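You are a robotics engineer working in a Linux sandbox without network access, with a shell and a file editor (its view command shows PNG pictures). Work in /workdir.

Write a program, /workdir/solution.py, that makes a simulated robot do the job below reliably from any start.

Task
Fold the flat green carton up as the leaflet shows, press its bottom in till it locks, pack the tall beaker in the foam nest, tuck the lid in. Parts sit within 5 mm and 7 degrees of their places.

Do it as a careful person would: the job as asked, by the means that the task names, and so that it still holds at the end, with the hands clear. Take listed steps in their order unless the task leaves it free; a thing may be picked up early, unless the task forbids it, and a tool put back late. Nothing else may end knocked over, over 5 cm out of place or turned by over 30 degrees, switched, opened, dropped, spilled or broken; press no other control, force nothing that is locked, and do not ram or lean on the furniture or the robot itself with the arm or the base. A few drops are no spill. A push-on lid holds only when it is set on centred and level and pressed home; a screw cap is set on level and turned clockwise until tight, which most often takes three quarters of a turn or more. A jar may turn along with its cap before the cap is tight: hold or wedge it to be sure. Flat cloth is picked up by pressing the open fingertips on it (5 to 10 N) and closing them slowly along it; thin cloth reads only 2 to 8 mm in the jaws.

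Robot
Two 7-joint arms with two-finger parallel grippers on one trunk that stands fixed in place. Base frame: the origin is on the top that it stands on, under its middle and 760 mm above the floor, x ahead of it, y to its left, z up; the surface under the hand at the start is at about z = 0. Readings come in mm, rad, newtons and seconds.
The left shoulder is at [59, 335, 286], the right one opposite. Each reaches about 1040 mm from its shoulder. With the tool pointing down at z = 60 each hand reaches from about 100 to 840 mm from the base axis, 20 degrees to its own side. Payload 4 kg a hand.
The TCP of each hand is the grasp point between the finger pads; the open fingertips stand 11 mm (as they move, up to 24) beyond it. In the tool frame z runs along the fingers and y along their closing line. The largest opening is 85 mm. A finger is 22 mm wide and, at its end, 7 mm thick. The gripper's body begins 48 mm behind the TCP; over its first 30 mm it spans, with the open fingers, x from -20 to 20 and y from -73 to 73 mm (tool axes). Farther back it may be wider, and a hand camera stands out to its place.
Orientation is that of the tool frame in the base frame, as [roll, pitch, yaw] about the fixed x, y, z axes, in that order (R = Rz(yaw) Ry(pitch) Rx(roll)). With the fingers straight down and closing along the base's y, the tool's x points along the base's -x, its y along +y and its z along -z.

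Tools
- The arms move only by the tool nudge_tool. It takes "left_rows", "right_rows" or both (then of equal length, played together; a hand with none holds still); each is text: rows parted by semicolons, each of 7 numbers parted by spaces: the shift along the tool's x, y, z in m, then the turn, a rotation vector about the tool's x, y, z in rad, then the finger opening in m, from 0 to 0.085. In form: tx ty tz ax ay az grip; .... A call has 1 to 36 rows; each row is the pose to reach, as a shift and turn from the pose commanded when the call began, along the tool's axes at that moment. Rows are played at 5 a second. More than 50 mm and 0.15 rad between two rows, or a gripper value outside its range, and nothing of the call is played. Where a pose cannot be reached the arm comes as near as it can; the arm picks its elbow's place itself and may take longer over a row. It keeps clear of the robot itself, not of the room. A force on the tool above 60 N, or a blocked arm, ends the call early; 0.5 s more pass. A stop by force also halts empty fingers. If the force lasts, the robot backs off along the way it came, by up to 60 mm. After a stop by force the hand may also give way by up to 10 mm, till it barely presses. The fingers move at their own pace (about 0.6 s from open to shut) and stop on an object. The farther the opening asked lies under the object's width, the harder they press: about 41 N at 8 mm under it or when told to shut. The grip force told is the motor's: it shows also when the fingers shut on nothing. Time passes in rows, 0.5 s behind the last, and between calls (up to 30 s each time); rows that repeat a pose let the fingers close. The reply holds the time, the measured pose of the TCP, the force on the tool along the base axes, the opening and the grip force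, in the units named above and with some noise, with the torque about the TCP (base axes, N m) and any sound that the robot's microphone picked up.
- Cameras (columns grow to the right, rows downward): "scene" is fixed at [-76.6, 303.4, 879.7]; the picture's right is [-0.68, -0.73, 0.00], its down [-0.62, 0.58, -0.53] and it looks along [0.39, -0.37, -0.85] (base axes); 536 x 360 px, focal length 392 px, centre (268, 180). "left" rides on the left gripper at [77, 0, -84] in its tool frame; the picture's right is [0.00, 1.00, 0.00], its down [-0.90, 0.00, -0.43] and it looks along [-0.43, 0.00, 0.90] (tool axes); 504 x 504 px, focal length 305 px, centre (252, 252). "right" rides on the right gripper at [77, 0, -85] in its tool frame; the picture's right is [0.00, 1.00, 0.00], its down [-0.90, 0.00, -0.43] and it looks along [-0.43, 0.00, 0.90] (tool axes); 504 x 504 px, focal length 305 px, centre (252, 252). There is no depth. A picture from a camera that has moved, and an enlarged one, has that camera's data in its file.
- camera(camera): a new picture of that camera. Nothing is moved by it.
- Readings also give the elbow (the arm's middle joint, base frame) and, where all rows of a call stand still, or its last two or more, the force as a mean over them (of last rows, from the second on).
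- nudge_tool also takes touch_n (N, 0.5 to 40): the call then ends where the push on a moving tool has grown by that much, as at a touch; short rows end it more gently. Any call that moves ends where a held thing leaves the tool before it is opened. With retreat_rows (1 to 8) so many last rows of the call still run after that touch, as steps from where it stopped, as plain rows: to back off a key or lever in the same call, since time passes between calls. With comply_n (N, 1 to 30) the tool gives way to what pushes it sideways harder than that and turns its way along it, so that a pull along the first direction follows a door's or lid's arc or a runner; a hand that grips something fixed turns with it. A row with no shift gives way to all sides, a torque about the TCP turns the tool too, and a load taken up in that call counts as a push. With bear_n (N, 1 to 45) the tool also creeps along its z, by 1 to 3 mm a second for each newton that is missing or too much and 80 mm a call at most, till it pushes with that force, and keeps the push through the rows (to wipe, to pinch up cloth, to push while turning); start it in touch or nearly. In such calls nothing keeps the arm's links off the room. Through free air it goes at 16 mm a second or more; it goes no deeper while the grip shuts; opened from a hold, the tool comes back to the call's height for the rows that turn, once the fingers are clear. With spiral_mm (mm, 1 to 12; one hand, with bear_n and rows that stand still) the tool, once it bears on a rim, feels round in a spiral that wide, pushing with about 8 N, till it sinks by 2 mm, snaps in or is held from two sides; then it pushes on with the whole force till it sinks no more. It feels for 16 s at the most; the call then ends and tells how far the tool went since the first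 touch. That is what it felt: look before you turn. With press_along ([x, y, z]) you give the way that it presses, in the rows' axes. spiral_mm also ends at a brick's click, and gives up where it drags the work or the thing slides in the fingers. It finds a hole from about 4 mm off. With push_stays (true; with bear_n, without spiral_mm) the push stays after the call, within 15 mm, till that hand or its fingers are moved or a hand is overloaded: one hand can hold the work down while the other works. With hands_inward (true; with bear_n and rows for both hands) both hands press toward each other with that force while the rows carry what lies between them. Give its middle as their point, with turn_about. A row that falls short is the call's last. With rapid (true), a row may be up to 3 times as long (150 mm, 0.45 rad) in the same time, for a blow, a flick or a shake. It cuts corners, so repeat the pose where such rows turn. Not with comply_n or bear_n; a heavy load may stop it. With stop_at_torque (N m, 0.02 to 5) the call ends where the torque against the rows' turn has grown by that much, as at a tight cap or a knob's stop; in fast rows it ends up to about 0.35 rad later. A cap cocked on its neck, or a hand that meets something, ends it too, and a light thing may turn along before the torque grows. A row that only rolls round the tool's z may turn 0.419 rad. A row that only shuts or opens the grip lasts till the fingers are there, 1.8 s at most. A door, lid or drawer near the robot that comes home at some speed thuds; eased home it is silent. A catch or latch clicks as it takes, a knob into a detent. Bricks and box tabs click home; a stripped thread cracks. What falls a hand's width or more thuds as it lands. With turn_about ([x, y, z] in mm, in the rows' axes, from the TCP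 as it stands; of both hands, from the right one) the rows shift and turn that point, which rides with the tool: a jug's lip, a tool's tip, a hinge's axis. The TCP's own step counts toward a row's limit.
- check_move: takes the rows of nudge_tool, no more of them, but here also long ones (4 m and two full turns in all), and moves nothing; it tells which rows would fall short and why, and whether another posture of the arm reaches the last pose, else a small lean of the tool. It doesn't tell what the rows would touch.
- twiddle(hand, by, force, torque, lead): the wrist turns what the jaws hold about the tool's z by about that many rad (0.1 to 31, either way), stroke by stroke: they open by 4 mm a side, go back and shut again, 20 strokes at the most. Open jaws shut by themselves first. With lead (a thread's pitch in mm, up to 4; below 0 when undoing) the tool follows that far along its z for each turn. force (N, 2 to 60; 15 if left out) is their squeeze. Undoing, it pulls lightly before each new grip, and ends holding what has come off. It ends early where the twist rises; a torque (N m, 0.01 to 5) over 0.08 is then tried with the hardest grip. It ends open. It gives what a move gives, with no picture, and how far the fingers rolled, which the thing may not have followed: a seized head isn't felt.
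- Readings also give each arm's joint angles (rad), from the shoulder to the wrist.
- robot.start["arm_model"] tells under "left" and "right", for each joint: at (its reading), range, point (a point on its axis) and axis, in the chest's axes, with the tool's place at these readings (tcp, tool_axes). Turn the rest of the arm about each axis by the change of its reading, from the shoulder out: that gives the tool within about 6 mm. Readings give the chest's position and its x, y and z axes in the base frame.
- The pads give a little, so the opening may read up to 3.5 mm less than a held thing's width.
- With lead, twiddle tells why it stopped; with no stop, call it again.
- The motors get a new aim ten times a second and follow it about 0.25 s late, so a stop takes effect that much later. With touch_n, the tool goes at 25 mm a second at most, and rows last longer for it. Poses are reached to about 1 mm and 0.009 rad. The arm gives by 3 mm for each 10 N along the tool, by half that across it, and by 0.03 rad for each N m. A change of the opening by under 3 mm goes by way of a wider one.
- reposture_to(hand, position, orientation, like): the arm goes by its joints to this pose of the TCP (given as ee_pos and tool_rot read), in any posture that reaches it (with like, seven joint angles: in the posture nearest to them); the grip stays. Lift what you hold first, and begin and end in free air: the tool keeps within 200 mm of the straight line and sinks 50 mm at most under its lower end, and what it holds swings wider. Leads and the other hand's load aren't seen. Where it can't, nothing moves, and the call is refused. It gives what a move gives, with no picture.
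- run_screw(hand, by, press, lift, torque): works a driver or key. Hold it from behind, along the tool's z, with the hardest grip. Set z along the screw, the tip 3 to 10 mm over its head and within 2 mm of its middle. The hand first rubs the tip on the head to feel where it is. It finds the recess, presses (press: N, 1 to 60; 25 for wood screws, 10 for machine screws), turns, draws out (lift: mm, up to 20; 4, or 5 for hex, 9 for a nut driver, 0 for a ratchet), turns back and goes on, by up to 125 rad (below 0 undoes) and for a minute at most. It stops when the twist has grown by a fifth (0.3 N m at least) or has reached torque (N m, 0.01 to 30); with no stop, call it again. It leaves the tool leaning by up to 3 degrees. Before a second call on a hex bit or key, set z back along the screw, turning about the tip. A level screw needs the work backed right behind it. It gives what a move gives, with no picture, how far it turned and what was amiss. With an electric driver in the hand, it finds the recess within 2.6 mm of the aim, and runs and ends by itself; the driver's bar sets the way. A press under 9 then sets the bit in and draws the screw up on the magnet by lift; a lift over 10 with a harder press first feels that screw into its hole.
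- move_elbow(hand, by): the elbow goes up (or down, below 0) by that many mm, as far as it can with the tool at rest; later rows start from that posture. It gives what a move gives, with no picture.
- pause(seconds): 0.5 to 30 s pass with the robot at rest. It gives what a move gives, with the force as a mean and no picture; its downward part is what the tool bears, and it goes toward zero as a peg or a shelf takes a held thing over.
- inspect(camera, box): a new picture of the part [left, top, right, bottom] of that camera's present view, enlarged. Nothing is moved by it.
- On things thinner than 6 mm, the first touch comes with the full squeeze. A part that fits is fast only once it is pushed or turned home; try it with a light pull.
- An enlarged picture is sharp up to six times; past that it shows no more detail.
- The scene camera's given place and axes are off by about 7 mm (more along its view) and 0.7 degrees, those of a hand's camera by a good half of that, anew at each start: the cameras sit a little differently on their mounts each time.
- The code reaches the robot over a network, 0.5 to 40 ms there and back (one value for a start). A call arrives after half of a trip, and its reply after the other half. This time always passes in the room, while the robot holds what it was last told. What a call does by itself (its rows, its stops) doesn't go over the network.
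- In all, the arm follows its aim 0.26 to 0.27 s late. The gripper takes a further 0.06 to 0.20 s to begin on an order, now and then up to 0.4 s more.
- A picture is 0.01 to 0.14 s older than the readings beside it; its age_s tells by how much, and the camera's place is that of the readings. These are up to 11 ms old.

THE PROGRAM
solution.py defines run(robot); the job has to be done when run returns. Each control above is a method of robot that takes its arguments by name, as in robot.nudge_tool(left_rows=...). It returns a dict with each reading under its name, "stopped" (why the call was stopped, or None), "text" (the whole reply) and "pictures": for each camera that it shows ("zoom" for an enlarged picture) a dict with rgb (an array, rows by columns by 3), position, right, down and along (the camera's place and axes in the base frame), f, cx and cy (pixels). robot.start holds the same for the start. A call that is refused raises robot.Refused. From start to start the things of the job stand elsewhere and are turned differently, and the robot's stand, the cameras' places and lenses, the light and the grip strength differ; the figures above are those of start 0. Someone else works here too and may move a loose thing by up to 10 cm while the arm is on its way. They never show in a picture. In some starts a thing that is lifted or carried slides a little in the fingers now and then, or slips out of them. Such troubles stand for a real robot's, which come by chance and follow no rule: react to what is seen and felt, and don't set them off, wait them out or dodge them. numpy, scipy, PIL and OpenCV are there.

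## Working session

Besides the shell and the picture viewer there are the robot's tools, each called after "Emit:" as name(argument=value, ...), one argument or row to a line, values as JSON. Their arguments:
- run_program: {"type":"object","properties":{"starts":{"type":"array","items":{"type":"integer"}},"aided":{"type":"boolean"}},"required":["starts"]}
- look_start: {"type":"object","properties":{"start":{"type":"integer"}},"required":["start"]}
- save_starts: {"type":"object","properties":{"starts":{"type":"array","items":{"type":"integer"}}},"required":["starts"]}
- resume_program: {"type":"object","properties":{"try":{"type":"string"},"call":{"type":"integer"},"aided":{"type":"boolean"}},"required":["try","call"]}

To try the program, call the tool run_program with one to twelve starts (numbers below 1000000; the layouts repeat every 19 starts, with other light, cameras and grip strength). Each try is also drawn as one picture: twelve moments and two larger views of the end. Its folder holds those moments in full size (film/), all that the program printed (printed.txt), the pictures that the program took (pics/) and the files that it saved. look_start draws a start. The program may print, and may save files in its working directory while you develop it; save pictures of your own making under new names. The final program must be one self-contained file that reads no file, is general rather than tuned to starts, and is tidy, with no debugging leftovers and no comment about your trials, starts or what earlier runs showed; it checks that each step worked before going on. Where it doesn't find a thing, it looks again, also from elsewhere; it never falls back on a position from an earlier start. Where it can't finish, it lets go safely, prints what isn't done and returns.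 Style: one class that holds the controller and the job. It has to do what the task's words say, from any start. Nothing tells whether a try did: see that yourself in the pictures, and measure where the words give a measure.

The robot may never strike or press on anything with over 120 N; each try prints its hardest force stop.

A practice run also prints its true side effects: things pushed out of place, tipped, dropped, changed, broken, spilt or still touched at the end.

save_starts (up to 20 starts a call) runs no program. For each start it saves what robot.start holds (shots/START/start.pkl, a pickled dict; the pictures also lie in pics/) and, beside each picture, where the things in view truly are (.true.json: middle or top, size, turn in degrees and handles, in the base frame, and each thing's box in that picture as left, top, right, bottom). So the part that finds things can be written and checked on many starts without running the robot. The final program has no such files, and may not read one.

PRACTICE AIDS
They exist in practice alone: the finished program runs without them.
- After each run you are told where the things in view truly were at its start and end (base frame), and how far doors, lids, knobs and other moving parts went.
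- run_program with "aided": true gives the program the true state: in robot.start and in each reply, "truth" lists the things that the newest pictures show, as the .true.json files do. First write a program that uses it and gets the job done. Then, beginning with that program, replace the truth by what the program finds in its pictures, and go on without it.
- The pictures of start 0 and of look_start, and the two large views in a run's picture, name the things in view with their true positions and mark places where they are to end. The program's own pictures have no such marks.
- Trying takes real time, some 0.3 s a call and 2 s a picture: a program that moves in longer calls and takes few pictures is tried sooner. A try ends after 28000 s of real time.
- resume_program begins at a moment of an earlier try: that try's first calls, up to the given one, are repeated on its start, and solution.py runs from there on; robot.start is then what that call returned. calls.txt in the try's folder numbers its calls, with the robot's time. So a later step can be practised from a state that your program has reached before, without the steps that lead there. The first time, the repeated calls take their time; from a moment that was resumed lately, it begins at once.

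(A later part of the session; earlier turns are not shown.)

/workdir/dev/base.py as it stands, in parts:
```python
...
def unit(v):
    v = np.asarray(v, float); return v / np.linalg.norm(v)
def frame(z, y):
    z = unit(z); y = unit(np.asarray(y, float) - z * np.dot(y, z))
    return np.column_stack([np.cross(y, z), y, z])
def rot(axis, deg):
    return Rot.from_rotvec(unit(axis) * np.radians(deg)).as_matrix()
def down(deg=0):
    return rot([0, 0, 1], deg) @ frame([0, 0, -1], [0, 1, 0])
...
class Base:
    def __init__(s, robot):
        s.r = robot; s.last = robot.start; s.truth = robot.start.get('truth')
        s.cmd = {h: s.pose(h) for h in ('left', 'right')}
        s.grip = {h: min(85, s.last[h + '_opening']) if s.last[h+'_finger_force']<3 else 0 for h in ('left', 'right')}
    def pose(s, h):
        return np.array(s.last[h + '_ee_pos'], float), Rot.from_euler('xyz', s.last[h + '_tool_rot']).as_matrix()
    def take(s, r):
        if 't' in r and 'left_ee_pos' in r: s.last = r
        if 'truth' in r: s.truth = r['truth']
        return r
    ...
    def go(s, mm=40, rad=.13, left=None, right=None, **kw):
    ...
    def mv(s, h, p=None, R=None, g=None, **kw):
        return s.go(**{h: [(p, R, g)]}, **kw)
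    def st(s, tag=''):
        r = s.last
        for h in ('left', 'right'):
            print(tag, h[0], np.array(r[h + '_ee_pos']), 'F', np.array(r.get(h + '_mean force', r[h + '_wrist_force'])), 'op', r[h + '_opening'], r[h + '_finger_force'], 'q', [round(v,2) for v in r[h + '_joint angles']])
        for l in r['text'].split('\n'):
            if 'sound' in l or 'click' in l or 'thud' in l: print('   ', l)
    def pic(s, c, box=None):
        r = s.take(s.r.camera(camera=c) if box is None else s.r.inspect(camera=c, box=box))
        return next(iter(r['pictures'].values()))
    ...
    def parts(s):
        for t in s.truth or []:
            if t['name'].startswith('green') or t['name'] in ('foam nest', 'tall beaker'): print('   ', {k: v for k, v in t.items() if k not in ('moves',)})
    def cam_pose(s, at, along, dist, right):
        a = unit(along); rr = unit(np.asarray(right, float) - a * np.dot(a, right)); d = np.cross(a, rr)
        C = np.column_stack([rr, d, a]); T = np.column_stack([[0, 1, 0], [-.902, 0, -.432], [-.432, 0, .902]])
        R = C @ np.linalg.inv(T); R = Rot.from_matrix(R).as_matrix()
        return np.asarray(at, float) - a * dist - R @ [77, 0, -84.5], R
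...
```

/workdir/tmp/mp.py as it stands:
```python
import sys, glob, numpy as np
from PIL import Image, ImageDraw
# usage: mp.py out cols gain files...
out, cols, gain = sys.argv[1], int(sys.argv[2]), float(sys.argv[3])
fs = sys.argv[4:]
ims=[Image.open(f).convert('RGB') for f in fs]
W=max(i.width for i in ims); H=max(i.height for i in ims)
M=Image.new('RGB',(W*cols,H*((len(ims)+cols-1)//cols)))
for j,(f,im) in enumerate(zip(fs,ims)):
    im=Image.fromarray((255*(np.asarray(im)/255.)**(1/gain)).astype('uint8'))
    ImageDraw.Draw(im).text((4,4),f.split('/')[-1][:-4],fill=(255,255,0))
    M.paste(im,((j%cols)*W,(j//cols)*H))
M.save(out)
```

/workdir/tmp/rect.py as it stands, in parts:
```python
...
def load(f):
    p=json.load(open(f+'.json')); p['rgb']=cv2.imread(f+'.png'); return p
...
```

```bash
cd /workdir; sed -E "s/'(tuck|first dust|second dust|front wall|notched|other side wall|bottom tongue|second hooked|lid)': [-0-9.]+,? ?//g" runs/005_start0/printed.txt | grep -v "^[0-9]* r"; cat runs/005_start0/calls.txt | tr '\n' ';'
```

```text
  OFF right [ 3.8 -6.5  1.7] 3.9 ['right hand out of reach, approached as far as the arm can: row 24 (row 24: joint 6, 7 at its end (1 is at the shoulder); short by 8.0 mm and 0.07 rad)']
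 l [390.7 209.1 201.2] F [0.  0.2 0.1] op 0.0 31.0 q [-0.7, 0.96, -1.48, 1.75, 0.54, 1.34, 3.06]
  OFF right [ 6.5 -6.7 -0.4] 3.9 []
STOP stopped in row 6 (right hand): the force on the tool changed by as much as was asked; the commanded pose now lies on the row's line, as far along as the tool got
touch l [390.6 209.1 201.2] F [ 0.1 -0.5  0.5] op 0.0 31.1 q [-0.7, 0.96, -1.48, 1.75, 0.54, 1.34, 3.06]
touch r [155.9 163.3  24.7] F [-0.5 -0.3  1.1] op 0.0 30.5 q [0.74, 1.54, -1.64, 1.63, 1.54, 1.64, 3.04]
bear l [390.6 209.1 201.2] F [-0.  -0.1 -0. ] op 0.0 30.7 q [-0.7, 0.96, -1.48, 1.75, 0.54, 1.34, 3.06]
bear r [155.9 163.6  24.4] F [-0.2 -3.1  9.1] op 0.0 30.9 q [0.74, 1.54, -1.64, 1.63, 1.54, 1.64, 3.04]
STOP stopped in row 9 (left hand): the force on the tool changed by as much as was asked; the commanded pose now lies on the row's line, as far along as the tool got
touch l [372.8 192.6  23.4] F [-0.1 -0.1  0.3] op 0.0 31.5 q [-0.61, 1.33, -1.33, 1.96, 0.99, 1.09, 2.82]
touch r [155.9 163.7  24.4] F [-0.7 -3.2 10.3] op 0.0 31.2 q [0.74, 1.54, -1.64, 1.63, 1.54, 1.64, 3.04]
tip [365.5 185.6   1.6]
 l [366.  182.5  24.8] F [3.3 1.6 0.3] op 0.0 30.8 q [-0.59, 1.32, -1.33, 1.98, 1.0, 1.06, 2.78]
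    ang {'side wall': 4.1, } [([247.0, 69.0, 0.0], 44.0, 0)]
 l [364.  179.4  33.2] F [5.4 0.8 0.7] op 0.0 30.4 q [-0.59, 1.3, -1.34, 1.99, 0.98, 1.07, 2.77]
    ang {'side wall': 9.2, } [([245.0, 68.0, 1.0], 43.0, 0)]
30 l [354.3 171.4  63.7] F [5.6 1.2 2.2] op 0.0 31.4 q [-0.59, 1.24, -1.4, 2.0, 0.92, 1.09, 2.74]
    ang {'side wall': 27.3, } [([241.0, 66.0, 2.0], 42.0, 1)]
60 l [330.4 148.8  97.4] F [ 0.5  0.2 -0.1] op 0.0 31.1 q [-0.55, 1.18, -1.46, 2.04, 0.85, 1.08, 2.67]
    ang {'side wall': 56.7, } [([241.0, 65.0, 0.0], 42.0, 0)]
90 l [298.7 117.2 113.6] F [0.3 0.1 0.3] op 0.0 31.0 q [-0.47, 1.11, -1.49, 2.09, 0.82, 1.02, 2.56]
    ang {'side wall': 85.6, } [([241.0, 65.0, 0.0], 42.0, 0)]
    ang {'side wall': 39.2, } [([241.0, 65.0, 0.0], 42.0, 0)]
    ang {'side wall': 39.3, } [([241.0, 65.0, 0.0], 42.0, 0)]
110 l [276.   95.8 109.5] F [ 0.  -0.1 -0.2] op 0.0 31.3 q [-0.4, 1.09, -1.47, 2.13, 0.84, 0.94, 2.47]
    ang {'side wall': 104.7, } [([241.0, 65.0, 0.0], 41.0, 0)]
    ang {'side wall': 38.5, } [([241.0, 65.0, 0.0], 41.0, 0)]
    ang {'side wall': 38.7, } [([241.0, 65.0, 0.0], 41.0, 0)]
130 l [257.1  76.7  97.4] F [ 0.  -0.1 -0.2] op 0.0 31.0 q [-0.32, 1.08, -1.43, 2.17, 0.89, 0.86, 2.37]
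    ang {'side wall': 123.2, } [([241.0, 65.0, 0.0], 41.0, 0)]
    ang {'side wall': 39.1, } [([241.0, 65.0, 0.0], 41.0, 0)]
    ang {'side wall': 39.0, } [([241.0, 65.0, 0.0], 41.0, 0)]
  OFF left [ 1.6  3.  13.6] 5.1 []
150 l [241.8  64.5  88.4] F [16.  12.4 36.5] op 0.0 30.9 q [-0.24, 1.13, -1.4, 2.12, 0.85, 0.9, 2.4]
    ang {'side wall': 136.2, } [([241.0, 65.0, 1.0], 41.0, 0)]
    ang {'side wall': 37.6, } [([241.0, 65.0, 0.0], 41.0, 0)]
    ang {'side wall': 38.0, } [([241.0, 65.0, 0.0], 41.0, 0)]
1 1.8 s nudge_tool;2 1.8 s camera;3 7.4 s nudge_tool;4 8.9 s nudge_tool;5 10.7 s nudge_tool;6 12.2 s nudge_tool;7 13.8 s nudge_tool;8 16.1 s nudge_tool;9 16.8 s nudge_tool;10 16.8 s camera;11 16.9 s camera;12 18.0 s nudge_tool;13 19.1 s nudge_tool;14 20.9 s nudge_tool;15 23.2 s nudge_tool;16 25.5 s nudge_tool;17 27.2 s nudge_tool;18 32.7 s pause;19 36.9 s nudge_tool;20 39.0 s nudge_tool;21 44.5 s pause;22 49.4 s nudge_tool;23 52.0 s nudge_tool;24 57.5 s pause;25 63.2 s nudge_tool;26 66.1 s nudge_tool;27 71.6 s pause;28 71.6 s camera;
```

View /workdir/runs/005_start0/film.png

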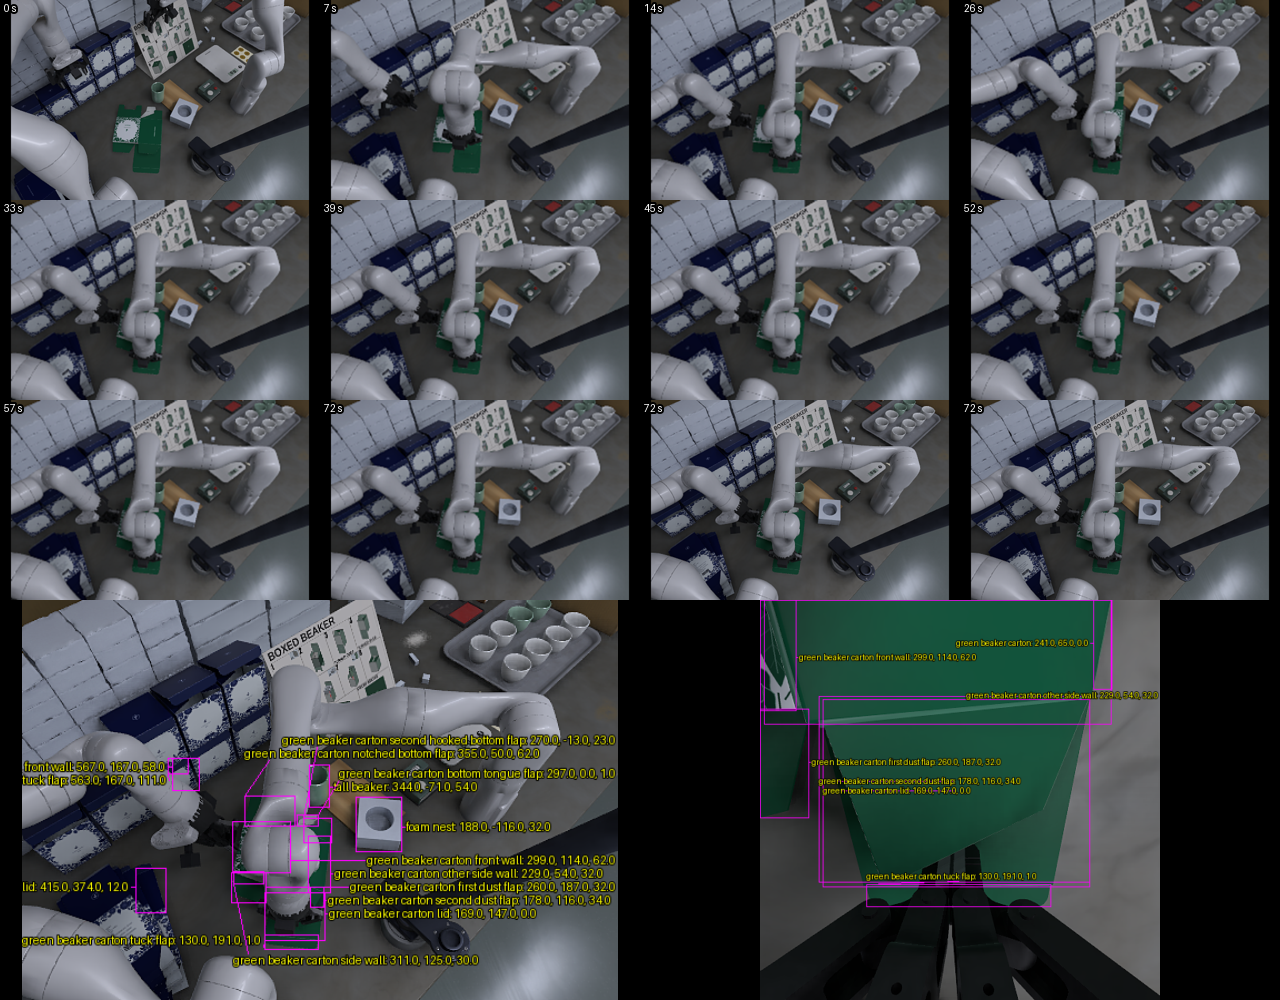

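```bash
cd /workdir; cat >> dev/base.py <<'E'
    def a(s, tag='', *names):
        d = {t['name'][20:].replace(' bottom flap','').replace(' flap','').replace('bottom ',''): t['now'] for t in s.truth or [] if t['name'].startswith('green beaker carton ')}
        w = d.get('side wall', d.get('front wall', d.get('other side wall')))
        print('   ', tag, 't', s.last['t'], 'wall', w, {k: v for k, v in sorted(d.items()) if 'wall' not in k and abs(v) > 1}, [(t['centre'], t['yaw'], t['tilt']) for t in s.truth or [] if t['name']=='green beaker carton'])
E
cat > dev/t2.py <<'E'
def run(robot):
    b = Base(robot)
    c = np.array([241,65,0.]); 
    u = np.array([np.cos(np.radians(41)), np.sin(np.radians(41)), 0]); v = np.cross(Z,u)
    P = lambda a,bb,z: c+u*a+v*bb+Z*z
    zl=b.cmd['left'][1][:,2]
    def arc(d,r=90):
        n=np.radians(d); return (P(53.5+r*np.cos(n)+7*np.sin(n),0,2+r*np.sin(n)-7*np.cos(n))-zl*24,)
    b.pic('left');b.pic('right')
    for d in (30,25,20,15,12):
        b.go(left=[arc(d)]); b.a(d)
    b.go(left=[arc(d) for d in range(15,126,10)]); b.a('held')
    for k in range(2):
        b.take(robot.pause(seconds=20)); b.a('held'); b.st()
    for d in range(115,10,-10):
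        b.go(left=[arc(d)]); b.a(d)
    for k in range(3):
        b.take(robot.pause(seconds=10)); b.a('free')
E
cat dev/base.py dev/t2.py > solution.py
```

```text
(no output)
```

Emit:
resume_program(
  try="005_start0",
  call=24,
  aided=true,
)

```text
start 0: the program ran to its end; ended at 145 s after 24 calls; force stops 0; side effects: beaker carton side r is still touched; beaker carton lid is still touched; beaker carton front is still touched; picture: runs/006_start0/film.png
truly, at the start (base frame, mm): green beaker carton middle [248.0, 69.0, 0.0], turned 44.0 degrees; foam nest middle [198.0, -94.0, 32.0], turned -68.0 degrees; tall beaker middle [344.0, -71.0, 54.0], turned -138.0 degrees; tuck flap middle [557.0, 163.0, 235.0], turned to 63.0 degrees (shut 90.0, open 0.0); front wall middle [561.0, 163.0, 178.0], turned to 89.9 degrees (shut 0.0, open 90.0); lid middle [610.0, 163.0, 242.0], turned to 87.2 degrees (shut 90.0, open -15.0); other side wall middle [611.0, 217.0, 180.0], turned to 89.9 degrees (shut 0.0, open 90.0); tuck flap middle [563.0, 167.0, 111.0], turned to 58.0 degrees (shut 90.0, open 0.0); notched bottom flap middle [591.0, 163.0, 122.0], turned to 89.9 degrees (shut 90.0, open 0.0); tuck flap middle [570.0, 285.0, 133.0], turned to 86.0 degrees (shut 90.0, open 0.0); second dust flap middle [613.0, 81.0, 242.0], turned to 80.0 degrees (shut 90.0, open 0.0); other side wall middle [616.0, 101.0, 179.0], turned to 89.9 degrees (shut 0.0, open 90.0); first dust flap middle [614.0, -106.0, 242.0], turned to 80.0 degrees (shut 90.0, open 0.0); tuck flap middle [572.0, -71.0, 270.0], turned to 78.0 degrees (shut 90.0, open 0.0); tuck flap middle [570.0, 46.0, 267.0], turned to 87.0 degrees (shut 90.0, open 0.0); lid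 middle [617.0, 167.0, 120.0], turned to 90.1 degrees (shut 90.0, open -15.0)
truly, at the end (base frame, mm): green beaker carton middle [233.0, 59.0, 0.0], turned 37.0 degrees; foam nest middle [192.0, -107.0, 32.0], turned -57.0 degrees; tall beaker middle [344.0, -71.0, 54.0], turned -138.0 degrees; green beaker carton lid middle [166.0, 146.0, 0.0], turned to -0.0 degrees (shut 90.0, open 0.0); green beaker carton tuck flap middle [131.0, 193.0, 0.0], turned to 0.7 degrees (shut 90.0, open 0.0); green beaker carton second dust flap middle [182.0, 120.0, 15.0], turned to 0.0 degrees (shut 90.0, open 0.0); green beaker carton side wall middle [313.0, 121.0, 12.0], turned to 13.5 degrees (shut 90.0, open 4.0); green beaker carton front wall middle [309.0, 116.0, 25.0], turned to 13.5 degrees (shut 90.0, open 4.0); green beaker carton first dust flap middle [267.0, 185.0, 12.0], turned to -0.0 degrees (shut 90.0, open 0.0); green beaker carton notched bottom flap middle [360.0, 48.0, 25.0], turned to 0.3 degrees (shut 90.0, open 0.0); green beaker carton other side wall middle [228.0, 55.0, 14.0], turned to 13.5 degrees (shut 90.0, open 4.0); green beaker carton bottom tongue flap middle [285.0, -8.0, 1.0], turned to 0.1 degrees (shut 90.0, open 0.0); green beaker carton second hooked bottom flap middle [263.0, -16.0, 10.0], turned to 0.0 degrees (shut 90.0, open 0.0); front wall middle [567.0, 167.0, 58.0], turned to 90.0 degrees (shut 0.0, open 90.0); lid middle [415.0, 374.0, 12.0], turned to 2.4 degrees (shut 90.0, open -15.0); tuck flap middle [563.0, 167.0, 111.0], turned to 58.0 degrees (shut 90.0, open 0.0)
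truly, parts that move: tuck flap turns from 90 (shut) to 0 (open) degrees: 63 at the start, 63 to 63 on the way, 63 at the end; front wall turns from 0 (shut) to 90 (open) degrees: 89.9 at the start, 89.9 to 90 on the way, 90 at the end; lid turns from 90 (shut) to -15 (open) degrees: 87.2 at the start, 87.2 to 87.2 on the way, 87.2 at the end; other side wall turns from 0 (shut) to 90 (open) degrees: 89.9 at the start, 89.9 to 89.9 on the way, 89.9 at the end; tuck flap turns from 90 (shut) to 0 (open) degrees: 58 at the start, 58 to 58 on the way, 58 at the end; notched bottom flap turns from 90 (shut) to 0 (open) degrees: 89.9 at the start, 89.9 to 89.9 on the way, 89.9 at the end; tuck flap turns from 90 (shut) to 0 (open) degrees: 86 at the start, 86 to 86 on the way, 86 at the end; second dust flap turns from 90 (shut) to 0 (open) degrees: 80 at the start, 80 to 80 on the way, 80 at the end
    30 t 58.2 wall 29.8 {} [([237.0, 62.0, 0.0], 39.0, 0)]
    25 t 59.0 wall 24.3 {} [([236.0, 61.0, 0.0], 39.0, 0)]
    20 t 59.7 wall 19.3 {} [([235.0, 61.0, 0.0], 39.0, 0)]
    15 t 60.4 wall 13.9 {} [([235.0, 61.0, 0.0], 38.0, 0)]
    12 t 61.2 wall 11.5 {} [([235.0, 60.0, 0.0], 38.0, 0)]
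    held t 64.1 wall 119.4 {} [([235.0, 60.0, 0.0], 38.0, 0)]
    held t 84.6 wall 119.2 {} [([235.0, 60.0, 0.0], 38.0, 0)]
 l [254.8  78.1  99.3] F [ 0.1 -0.   0. ] op 0.2 31.1 q [-0.32, 1.07, -1.43, 2.18, 0.88, 0.85, 2.38]
 r [154.8 164.4  24.4] F [-2.1 -0.6  9.4] op 0.1 30.9 q [0.74, 1.54, -1.64, 1.63, 1.54, 1.63, 3.04]
    held t 105.1 wall 119.2 {} [([235.0, 60.0, 0.0], 38.0, 0)]
 l [254.8  78.1  99.3] F [ 0.1 -0.1  0.1] op 0.2 30.9 q [-0.32, 1.07, -1.43, 2.18, 0.88, 0.85, 2.38]
 r [155.  164.5  24.4] F [-1.7 -0.4  9.3] op 0.1 31.1 q [0.74, 1.54, -1.64, 1.63, 1.54, 1.63, 3.04]
    115 t 105.8 wall 109.2 {} [([235.0, 60.0, 0.0], 38.0, 0)]
    105 t 106.5 wall 100.1 {} [([235.0, 60.0, 0.0], 38.0, 0)]
    95 t 107.3 wall 90.4 {} [([235.0, 60.0, 0.0], 38.0, 0)]
    85 t 108.0 wall 81.5 {} [([235.0, 60.0, 0.0], 38.0, 0)]
    75 t 108.8 wall 71.6 {} [([235.0, 60.0, 0.0], 38.0, 0)]
    65 t 109.5 wall 62.3 {} [([235.0, 60.0, 0.0], 38.0, 0)]
    55 t 110.2 wall 53.0 {} [([235.0, 60.0, 0.0], 38.0, 0)]
    45 t 110.9 wall 44.2 {} [([235.0, 60.0, 0.0], 38.0, 0)]
    35 t 111.7 wall 33.9 {} [([234.0, 60.0, 0.0], 38.0, 0)]
    25 t 112.4 wall 23.6 {} [([233.0, 60.0, 0.0], 38.0, 0)]
    15 t 113.2 wall 13.6 {} [([233.0, 60.0, 0.0], 38.0, 0)]
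    free t 123.7 wall 13.6 {} [([233.0, 60.0, 0.0], 38.0, 0)]
    free t 134.2 wall 13.5 {} [([233.0, 60.0, 0.0], 38.0, 0)]
    free t 144.7 wall 13.5 {} [([233.0, 59.0, 0.0], 37.0, 0)]
```

```bash
cd /workdir; cut -c1-130 $(ls -d runs/* | tail -1)/printed.txt
```

```text
    30 t 58.2 wall 29.8 {} [([237.0, 62.0, 0.0], 39.0, 0)]
    25 t 59.0 wall 24.3 {} [([236.0, 61.0, 0.0], 39.0, 0)]
    20 t 59.7 wall 19.3 {} [([235.0, 61.0, 0.0], 39.0, 0)]
    15 t 60.4 wall 13.9 {} [([235.0, 61.0, 0.0], 38.0, 0)]
    12 t 61.2 wall 11.5 {} [([235.0, 60.0, 0.0], 38.0, 0)]
    held t 64.1 wall 119.4 {} [([235.0, 60.0, 0.0], 38.0, 0)]
    held t 84.6 wall 119.2 {} [([235.0, 60.0, 0.0], 38.0, 0)]
 l [254.8  78.1  99.3] F [ 0.1 -0.   0. ] op 0.2 31.1 q [-0.32, 1.07, -1.43, 2.18, 0.88, 0.85, 2.38]
 r [154.8 164.4  24.4] F [-2.1 -0.6  9.4] op 0.1 30.9 q [0.74, 1.54, -1.64, 1.63, 1.54, 1.63, 3.04]
    held t 105.1 wall 119.2 {} [([235.0, 60.0, 0.0], 38.0, 0)]
 l [254.8  78.1  99.3] F [ 0.1 -0.1  0.1] op 0.2 30.9 q [-0.32, 1.07, -1.43, 2.18, 0.88, 0.85, 2.38]
 r [155.  164.5  24.4] F [-1.7 -0.4  9.3] op 0.1 31.1 q [0.74, 1.54, -1.64, 1.63, 1.54, 1.63, 3.04]
    115 t 105.8 wall 109.2 {} [([235.0, 60.0, 0.0], 38.0, 0)]
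    105 t 106.5 wall 100.1 {} [([235.0, 60.0, 0.0], 38.0, 0)]
    95 t 107.3 wall 90.4 {} [([235.0, 60.0, 0.0], 38.0, 0)]
    85 t 108.0 wall 81.5 {} [([235.0, 60.0, 0.0], 38.0, 0)]
    75 t 108.8 wall 71.6 {} [([235.0, 60.0, 0.0], 38.0, 0)]
    65 t 109.5 wall 62.3 {} [([235.0, 60.0, 0.0], 38.0, 0)]
    55 t 110.2 wall 53.0 {} [([235.0, 60.0, 0.0], 38.0, 0)]
    45 t 110.9 wall 44.2 {} [([235.0, 60.0, 0.0], 38.0, 0)]
    35 t 111.7 wall 33.9 {} [([234.0, 60.0, 0.0], 38.0, 0)]
    25 t 112.4 wall 23.6 {} [([233.0, 60.0, 0.0], 38.0, 0)]
    15 t 113.2 wall 13.6 {} [([233.0, 60.0, 0.0], 38.0, 0)]
    free t 123.7 wall 13.6 {} [([233.0, 60.0, 0.0], 38.0, 0)]
    free t 134.2 wall 13.5 {} [([233.0, 60.0, 0.0], 38.0, 0)]
    free t 144.7 wall 13.5 {} [([233.0, 59.0, 0.0], 37.0, 0)]
```

```bash
cd /workdir
cat >> dev/base.py <<'E'
    def fk(s, h, q):
        m = s.model[h]; R = np.eye(3); t = np.zeros(3); pts = []; axs = []
        for a, p, q0, qi in zip(m['axis'], m['point'], m['at'], q):
            a = unit(a); p = np.array(p); pts.append(R @ p + t); axs.append(R @ a)
            Q = Rot.from_rotvec(a * (qi - q0)).as_matrix(); t = t + R @ (p - Q @ p); R = R @ Q
        o = np.array([0, 0, 285.8])
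        return R @ m['tcp'] + t + o, R @ np.array(m['tool_axes']).T, np.array(pts) + o, np.array(axs)
    def ik(s, h, p, R, q, up=1.0, n=60):
        q = np.array(q, float); lo, hi = np.array(s.model[h]['range']).T
        for k in range(n):
            p0, R0, pts, axs = s.fk(h, q)
            e = np.r_[(p - p0) / 300, Rot.from_matrix(R @ R0.T).as_rotvec()]
            J = np.vstack([np.cross(axs, p0 - pts).T / 300, axs.T])
            Ji = J.T @ np.linalg.inv(J @ J.T + 1e-3 * np.eye(6))
            g = np.zeros(7); g[:3] = np.cross(axs[:3], pts[3] - pts[:3])[:, 2] / 300
            dq = Ji @ e + (np.eye(7) - Ji @ J) @ g * up * (0.5 if k < n - 8 else 0)
            q = q + dq * min(1, .4 / max(1e-9, abs(dq).max()))
            q[::2] = (q[::2] + np.pi) % (2 * np.pi) - np.pi; q[1::2] = np.clip(q[1::2], lo[1::2], hi[1::2])
        return q, np.linalg.norm(e) * 300
    def q(s, h): return np.array(s.last[h + '_joint angles'])
    def best(s, h, p, R):
        out = []
        az = np.arctan2(p[1] - (330 if h == 'left' else -330), p[0] - 60) * (-1 if h == 'left' else 1)
        for q5, q6 in ((0, 1.2), (0, -1.0), (1.5, 1.2), (-1.5, 1.2)):
            q, e = s.ik(h, p, R, [az, .5, 0, 1.6, q5, q6, 0])
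            out.append((e + 3 * abs(q[4]) + 100 * max(0, abs(q[::2]).max() - 2.95), q, e))
        return min(out, key=lambda o: o[0])[1:]
    def jump(s, h, p, R, like=None):
        p = np.array(p, float)
        if like is None: like, e = s.best(h, p, R)
        r = s.take(s.r.reposture_to(hand=h, position=[float(v) for v in p], orientation=[float(v) for v in Rot.from_matrix(R).as_euler('xyz')], like=[float(v) for v in np.clip(like, -3.04, 3.04)]))
        s.cmd[h] = (p, R)
        if r['stopped']: print('STOP', r['stopped']); s.cmd[h] = s.pose(h)
        return r
E
sed -i "s/        s.r = robot; s.last = robot.start;/        s.model = robot.start.get('arm_model') or pickle.load(open('\/workdir\/shots\/0\/start.pkl','rb'))['arm_model']\n        s.r = robot; s.last = robot.start;/" dev/base.py
python3 - <<'E'
import json,glob,pickle,sys,numpy as np
sys.path.insert(0,'/workdir/dev')
from base import *
class Rb: pass
r=Rb(); r.start=pickle.load(open('shots/0/start.pkl','rb')); b=Base(r)
print(b.fk('left',[-0.32, 1.07, -1.43, 2.18, 0.88, 0.85, 2.38])[0], b.fk('right',[0.74, 1.54, -1.64, 1.63, 1.54, 1.63, 3.04])[0])
for h in('left','right'):
  for d in (0,90,180,270): q,e=b.best(h,np.array([300,130,30.]),down(d)); print(h,d,np.round(q,2).tolist(),round(e,1))
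for i in range(19):
    th={}
    for f in glob.glob(f'shots/{i}/pics/*.true.json'):
        for t in json.load(open(f))['things']:
            if t['name']=='tuck flap' and t['now'] in (63,58,87): th[t['now']]=t['centre']
            if t['name'] in('boxed beaker leaflet','beaker board'): th[t['name']]=(t['centre'],t['size'],t['yaw'])
            if t['name']=='tall beaker' and (t['tilt'] or t['centre'][2]!=54): th['b']=(t['centre'],t['tilt'],t['foot_top_z'])
    print(i,th)
E
```

```text
[253.7  76.1 100.6] [152.3 164.6  23.1]
left 0 [0.61, 0.57, -0.11, 2.29, 0.21, 0.29, 2.23] 0.0
left 90 [0.67, 0.57, -0.03, 2.29, 0.06, 0.28, 0.82] 0.0
left 180 [0.65, 0.57, -0.05, 2.29, 0.09, 0.28, -0.78] 0.0
left 270 [0.72, 0.56, 0.04, 2.3, -0.07, 0.28, -2.19] 0.0
right 0 [1.1, 0.82, 0.01, 1.59, -0.02, 0.74, 2.07] 0.0
right 90 [1.12, 0.82, 0.05, 1.59, -0.06, 0.74, -2.61] 0.0
right 180 [1.1, 0.82, 0.03, 1.59, -0.03, 0.74, -1.06] 0.0
right 270 [1.09, 0.82, 0.01, 1.58, -0.01, 0.74, 0.49] 0.0
0 {63.0: [557.0, 163.0, 235.0], 58.0: [563.0, 167.0, 111.0], 87.0: [570.0, 46.0, 267.0]}
1 {87.0: [568.0, 501.0, 141.0], 58.0: [562.0, 35.0, 111.0]}
2 {63.0: [607.0, 113.0, 235.0], 58.0: [612.0, -115.0, 111.0]}
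3 {'b': ([478.0, -95.0, 50.0], 41, [-7.0, 108.0]), 63.0: [607.0, 213.0, 235.0], 58.0: [613.0, 217.0, 111.0]}
4 {'b': ([320.0, -261.0, 29.0], 89, [-8.0, 65.0]), 63.0: [557.0, 163.0, 235.0], 58.0: [562.0, -65.0, 111.0], 87.0: [570.0, 46.0, 267.0]}
5 {87.0: [570.0, 196.0, 267.0], 58.0: [562.0, 85.0, 111.0]}
6 {87.0: [619.0, 551.0, 141.0], 'beaker board': ([317.0, 34.0, 4.0], [125.0, 220.0, 8.0], -77.0)}
7 {'beaker board': ([305.0, 30.0, 4.0], [125.0, 220.0, 8.0], -98.0), 63.0: [607.0, 313.0, 235.0], 87.0: [619.0, 551.0, 141.0], 58.0: [612.0, 85.0, 111.0]}
8 {63.0: [607.0, 413.0, 235.0], 58.0: [613.0, 417.0, 111.0], 87.0: [620.0, 296.0, 267.0]}
9 {63.0: [607.0, 113.0, 235.0], 87.0: [620.0, -4.0, 267.0], 58.0: [612.0, -115.0, 111.0]}
10 {63.0: [557.0, 163.0, 235.0], 58.0: [562.0, -65.0, 111.0], 87.0: [570.0, 46.0, 267.0]}
11 {87.0: [568.0, 501.0, 141.0], 63.0: [557.0, 263.0, 235.0], 58.0: [562.0, 35.0, 111.0]}
12 {63.0: [607.0, 113.0, 235.0], 'boxed beaker leaflet': ([585.0, -353.0, 124.0], [340.0, 183.0, 248.0], -90.0), 58.0: [612.0, -115.0, 111.0], 87.0: [620.0, -4.0, 267.0]}
13 {63.0: [607.0, 313.0, 235.0], 87.0: [620.0, 196.0, 267.0], 58.0: [613.0, 317.0, 111.0]}
14 {63.0: [557.0, 413.0, 235.0], 87.0: [569.0, 651.0, 141.0], 58.0: [563.0, 417.0, 111.0]}
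15 {63.0: [607.0, 263.0, 235.0], 87.0: [618.0, 501.0, 141.0], 58.0: [613.0, 267.0, 111.0]}
16 {87.0: [570.0, 46.0, 267.0], 63.0: [557.0, 163.0, 235.0]}
17 {63.0: [557.0, 413.0, 235.0], 87.0: [570.0, 296.0, 267.0], 58.0: [563.0, 417.0, 111.0]}
18 {'b': ([467.0, -102.0, 46.0], 54, [-13.0, 106.0]), 63.0: [607.0, 213.0, 235.0], 58.0: [613.0, 217.0, 111.0]}
```

```bash
cd /workdir
cat > dev/t2.py <<'E'
def run(robot):
    b = Base(robot)
    c = np.array([248,69,0.]); 
    u = np.array([np.cos(np.radians(44)), np.sin(np.radians(44)), 0]); v = np.cross(Z,u)
    P = lambda a,bb,z: c+u*a+v*bb+Z*z
    b.go(left=[b.cam_pose(c+u*50+v*0, -Z, 330, [0,1,0])], right=[((430,-230,330),None,0)])
    b.pic('left')
    R=frame(-Z,u)
    b.mv('left',P(137,-110,200),R,45)
    b.jump('right',P(0,145,200),R)
    b.go(right=[(P(0,145,30),)],left=[(P(137,-111,26),)])
    b.go(right=[(P(0,145,22),)],left=[(None,None,15)]*5,mm=4); b.st(); b.a()
    def at(th,f):
        hinge=P(53.5+97*np.cos(np.radians(th))-13.5,-60,2.2+97*np.sin(np.radians(th)))
        Q=rot(u,f)
        return hinge+Q@(-v*51+Z*17), Q@R
    b.go(left=[at(t,0) for t in range(10,91,10)]); b.st(); b.a()
    for f in (10,20,30,45,60):
        b.go(left=[at(90,f)]*4); b.st(f); b.a()
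    b.go(left=[(None,None,33)]*4); b.st(); b.a()
    b.pic('scene'); b.pic('left')
    b.take(robot.pause(seconds=3)); b.a()
E
cat dev/base.py dev/t2.py > solution.py
```

```text
(no output)
```

Emit:
run_program(
  starts=[0],
  aided=true,
)

```text
start 0: the program ran to its end; ended at 28 s after 16 calls; force stops 0; side effects: beaker carton lid is still touched; beaker is still touched; picture: runs/007_start0/film.png
truly, at the start (base frame, mm): green beaker carton middle [248.0, 69.0, 0.0], turned 44.0 degrees; foam nest middle [198.0, -94.0, 32.0], turned -68.0 degrees; tall beaker middle [344.0, -71.0, 54.0], turned -138.0 degrees; tuck flap middle [557.0, 163.0, 235.0], turned to 63.0 degrees (shut 90.0, open 0.0); front wall middle [561.0, 163.0, 178.0], turned to 89.9 degrees (shut 0.0, open 90.0); lid middle [610.0, 163.0, 242.0], turned to 87.2 degrees (shut 90.0, open -15.0); other side wall middle [611.0, 217.0, 180.0], turned to 89.9 degrees (shut 0.0, open 90.0); tuck flap middle [563.0, 167.0, 111.0], turned to 58.0 degrees (shut 90.0, open 0.0); notched bottom flap middle [591.0, 163.0, 122.0], turned to 89.9 degrees (shut 90.0, open 0.0); tuck flap middle [570.0, 285.0, 133.0], turned to 86.0 degrees (shut 90.0, open 0.0); second dust flap middle [613.0, 81.0, 242.0], turned to 80.0 degrees (shut 90.0, open 0.0); other side wall middle [616.0, 101.0, 179.0], turned to 89.9 degrees (shut 0.0, open 90.0); first dust flap middle [614.0, -106.0, 242.0], turned to 80.0 degrees (shut 90.0, open 0.0); tuck flap middle [572.0, -71.0, 270.0], turned to 78.0 degrees (shut 90.0, open 0.0); tuck flap middle [570.0, 46.0, 267.0], turned to 87.0 degrees (shut 90.0, open 0.0); lid middle [617.0, 167.0, 120.0], turned to 90.1 degrees (shut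 90.0, open -15.0)
truly, at the end (base frame, mm): green beaker carton middle [252.0, 70.0, 0.0], turned 45.0 degrees; foam nest middle [198.0, -94.0, 32.0], turned -69.0 degrees; tall beaker middle [345.0, -79.0, 54.0], turned -131.0 degrees; green beaker carton tuck flap middle [132.0, 188.0, 0.0], turned to 0.7 degrees (shut 90.0, open 0.0); green beaker carton lid middle [174.0, 147.0, 0.0], turned to -0.0 degrees (shut 90.0, open 0.0); green beaker carton second dust flap middle [194.0, 124.0, 6.0], turned to 0.0 degrees (shut 90.0, open 0.0); green beaker carton bottom tongue flap middle [313.0, 10.0, 1.0], turned to 0.0 degrees (shut 90.0, open 0.0); green beaker carton notched bottom flap middle [381.0, 78.0, 8.0], turned to 1.8 degrees (shut 90.0, open 0.0); green beaker carton second hooked bottom flap middle [292.0, 0.0, 5.0], turned to 0.0 degrees (shut 90.0, open 0.0); green beaker carton first dust flap middle [269.0, 200.0, 4.0], turned to -0.0 degrees (shut 90.0, open 0.0); green beaker carton other side wall middle [248.0, 66.0, 6.0], turned to 4.0 degrees (shut 90.0, open 4.0); green beaker carton front wall middle [321.0, 138.0, 9.0], turned to 4.0 degrees (shut 90.0, open 4.0); green beaker carton side wall middle [324.0, 142.0, 4.0], turned to 4.0 degrees (shut 90.0, open 4.0); beaker board middle [281.0, -134.0, 4.0], turned -90.0 degrees; tuck flap middle [562.0, 52.0, 111.0], turned to 58.0 degrees (shut 90.0, open 0.0); front wall middle [566.0, 52.0, 58.0], turned to 90.0 degrees (shut 0.0, open 90.0)
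truly, parts that move: tuck flap turns from 90 (shut) to 0 (open) degrees: 63 at the start, 63 to 63 on the way, 63 at the end; front wall turns from 0 (shut) to 90 (open) degrees: 89.9 at the start, 89.9 to 90 on the way, 90 at the end; lid turns from 90 (shut) to -15 (open) degrees: 87.2 at the start, 87.2 to 87.2 on the way, 87.2 at the end; other side wall turns from 0 (shut) to 90 (open) degrees: 89.9 at the start, 89.9 to 89.9 on the way, 89.9 at the end; tuck flap turns from 90 (shut) to 0 (open) degrees: 58 at the start, 58 to 58 on the way, 58 at the end; notched bottom flap turns from 90 (shut) to 0 (open) degrees: 89.9 at the start, 89.9 to 89.9 on the way, 89.9 at the end; tuck flap turns from 90 (shut) to 0 (open) degrees: 86 at the start, 86 to 86 on the way, 86 at the end; second dust flap turns from 90 (shut) to 0 (open) degrees: 80 at the start, 80 to 80 on the way, 80 at the end
 l [424.1  86.7  28.3] F [-1.3 -0.6  3.9] op 15.2 0.0 q [0.15, 0.84, -0.68, 1.87, 0.78, 0.72, 2.67]
 r [149.7 172.9  24.6] F [ 0.9 -0.9  5.7] op 0.1 30.7 q [1.38, 0.82, -0.01, 1.62, 0.02, 0.7, 0.93]
     t 12.9 wall 4.0 {'notched': 7.4} [([252.0, 70.0, 0.0], 45.0, 0)]
 l [354.5  15.8 114.9] F [-0.3  0.5 -0.4] op 15.2 0.0 q [0.29, 0.68, -0.81, 1.82, 0.62, 0.91, 2.56]
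 r [149.7 172.9  24.6] F [ 0.6 -1.2  6.2] op 0.1 30.8 q [1.38, 0.82, -0.01, 1.62, 0.02, 0.7, 0.93]
     t 15.3 wall 4.0 {'notched': 1.8} [([252.0, 70.0, 0.0], 45.0, 0)]
10 l [356.1  15.5 106. ] F [-0.1 -0.   0.2] op 15.2 0.1 q [0.34, 0.8, -0.8, 1.65, 0.56, 1.13, 2.63]
10 r [149.7 172.9  24.6] F [ 0.6 -0.9  6. ] op 0.1 31.2 q [1.38, 0.82, -0.02, 1.62, 0.02, 0.7, 0.93]
     t 16.8 wall 4.0 {'notched': 1.8} [([252.0, 70.0, 0.0], 45.0, 0)]
20 l [355.8  15.3  97.5] F [0.1 0.  0.2] op 15.2 0.1 q [0.4, 0.93, -0.77, 1.46, 0.52, 1.35, 2.68]
20 r [149.6 172.9  24.6] F [ 1.  -0.7  6.2] op 0.1 30.5 q [1.38, 0.82, -0.02, 1.62, 0.02, 0.7, 0.93]
     t 18.4 wall 4.0 {'notched': 1.8} [([252.0, 70.0, 0.0], 45.0, 0)]
30 l [355.6  17.   89. ] F [-0.1 -0.1  0.2] op 15.2 0.0 q [0.46, 1.04, -0.73, 1.28, 0.49, 1.55, 2.72]
30 r [149.6 173.   24.6] F [ 0.8 -0.9  6.2] op 0.1 30.5 q [1.38, 0.82, -0.02, 1.62, 0.02, 0.7, 0.93]
     t 19.9 wall 4.0 {'notched': 1.8} [([252.0, 70.0, 0.0], 45.0, 0)]
45 l [352.8  20.   77. ] F [1.4 1.6 4.8] op 15.2 0.0 q [0.55, 1.23, -0.69, 1.0, 0.45, 1.85, 2.79]
45 r [149.6 173.   24.6] F [ 0.8 -0.8  6. ] op 0.1 31.5 q [1.38, 0.82, -0.02, 1.62, 0.02, 0.7, 0.93]
     t 21.6 wall 4.0 {'notched': 1.8} [([252.0, 70.0, 0.0], 45.0, 0)]
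  OFF left [ 4.7 -2.7 15.7] 9.1 ['left hand out of reach, approached as far as the arm can: row 3 (row 3: the arm would meet the other arm; short by 7.0 mm and 0.122 rad)']
60 l [351.1  22.   79.2] F [-0.6  7.2 21.5] op 15.2 0.6 q [0.55, 1.34, -0.78, 0.87, 0.5, 2.01, 2.79]
60 r [149.6 173.   24.6] F [ 0.4 -0.8  5.5] op 0.1 31.3 q [1.38, 0.82, -0.02, 1.62, 0.02, 0.7, 0.93]
     t 23.2 wall 4.0 {'notched': 1.8} [([252.0, 70.0, 0.0], 45.0, 0)]
  OFF left [ 4.4 -3.4 13.4] 8.9 []
 l [350.8  21.3  76.9] F [ 0.3  4.6 18.1] op 33.7 1.4 q [0.55, 1.34, -0.78, 0.87, 0.5, 2.01, 2.78]
 r [149.6 173.   24.6] F [ 0.8 -0.8  6. ] op 0.1 31.2 q [1.38, 0.82, -0.02, 1.62, 0.02, 0.7, 0.93]
     t 24.7 wall 4.0 {'notched': 1.8} [([252.0, 70.0, 0.0], 45.0, 0)]
     t 28.2 wall 4.0 {'notched': 1.8} [([252.0, 70.0, 0.0], 45.0, 0)]
```

```bash
cd /workdir; grep -v "^[0-9]* r " $(ls -d runs/* | tail -1)/printed.txt | cut -c1-150
```

```text
 l [424.1  86.7  28.3] F [-1.3 -0.6  3.9] op 15.2 0.0 q [0.15, 0.84, -0.68, 1.87, 0.78, 0.72, 2.67]
     t 12.9 wall 4.0 {'notched': 7.4} [([252.0, 70.0, 0.0], 45.0, 0)]
 l [354.5  15.8 114.9] F [-0.3  0.5 -0.4] op 15.2 0.0 q [0.29, 0.68, -0.81, 1.82, 0.62, 0.91, 2.56]
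     t 15.3 wall 4.0 {'notched': 1.8} [([252.0, 70.0, 0.0], 45.0, 0)]
10 l [356.1  15.5 106. ] F [-0.1 -0.   0.2] op 15.2 0.1 q [0.34, 0.8, -0.8, 1.65, 0.56, 1.13, 2.63]
     t 16.8 wall 4.0 {'notched': 1.8} [([252.0, 70.0, 0.0], 45.0, 0)]
20 l [355.8  15.3  97.5] F [0.1 0.  0.2] op 15.2 0.1 q [0.4, 0.93, -0.77, 1.46, 0.52, 1.35, 2.68]
     t 18.4 wall 4.0 {'notched': 1.8} [([252.0, 70.0, 0.0], 45.0, 0)]
30 l [355.6  17.   89. ] F [-0.1 -0.1  0.2] op 15.2 0.0 q [0.46, 1.04, -0.73, 1.28, 0.49, 1.55, 2.72]
     t 19.9 wall 4.0 {'notched': 1.8} [([252.0, 70.0, 0.0], 45.0, 0)]
45 l [352.8  20.   77. ] F [1.4 1.6 4.8] op 15.2 0.0 q [0.55, 1.23, -0.69, 1.0, 0.45, 1.85, 2.79]
     t 21.6 wall 4.0 {'notched': 1.8} [([252.0, 70.0, 0.0], 45.0, 0)]
  OFF left [ 4.7 -2.7 15.7] 9.1 ['left hand out of reach, approached as far as the arm can: row 3 (row 3: the arm would meet the other arm; short by 7
60 l [351.1  22.   79.2] F [-0.6  7.2 21.5] op 15.2 0.6 q [0.55, 1.34, -0.78, 0.87, 0.5, 2.01, 2.79]
     t 23.2 wall 4.0 {'notched': 1.8} [([252.0, 70.0, 0.0], 45.0, 0)]
  OFF left [ 4.4 -3.4 13.4] 8.9 []
 l [350.8  21.3  76.9] F [ 0.3  4.6 18.1] op 33.7 1.4 q [0.55, 1.34, -0.78, 0.87, 0.5, 2.01, 2.78]
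     t 24.7 wall 4.0 {'notched': 1.8} [([252.0, 70.0, 0.0], 45.0, 0)]
     t 28.2 wall 4.0 {'notched': 1.8} [([252.0, 70.0, 0.0], 45.0, 0)]
```

```bash
cd /workdir; cat > dev/t2.py <<'E'
def run(robot):
    b = Base(robot)
    c = np.array([248,69,0.]); 
    u = np.array([np.cos(np.radians(44)), np.sin(np.radians(44)), 0]); v = np.cross(Z,u)
    P = lambda a,bb,z: c+u*a+v*bb+Z*z
    b.go(left=[b.cam_pose(c+u*50+v*0, -Z, 330, [0,1,0])], right=[((430,-230,330),None,85)])
    b.pic('left')
    R=frame(-Z,u)
    b.go(left=[(P(137,-117,100),R,48),(P(137,-117,25.5),)])
    b.pic('left')
    b.go(left=[(None,None,15)]*5,mm=4); b.st(); b.a()
    for z in (45,65,100,150,220,300):
        b.go(left=[(P(137,-117,z),)]); b.a(z)
    b.st(); b.pic('scene')
    b.take(robot.pause(seconds=2)); b.a(); b.parts()
    b.go(left=[(None,rot(v,-60)@R)]); b.a()
    b.go(left=[(None,rot(v,-90)@R)]); b.a(); b.st()
E
cat dev/base.py dev/t2.py > solution.py
```

```text
(no output)
```

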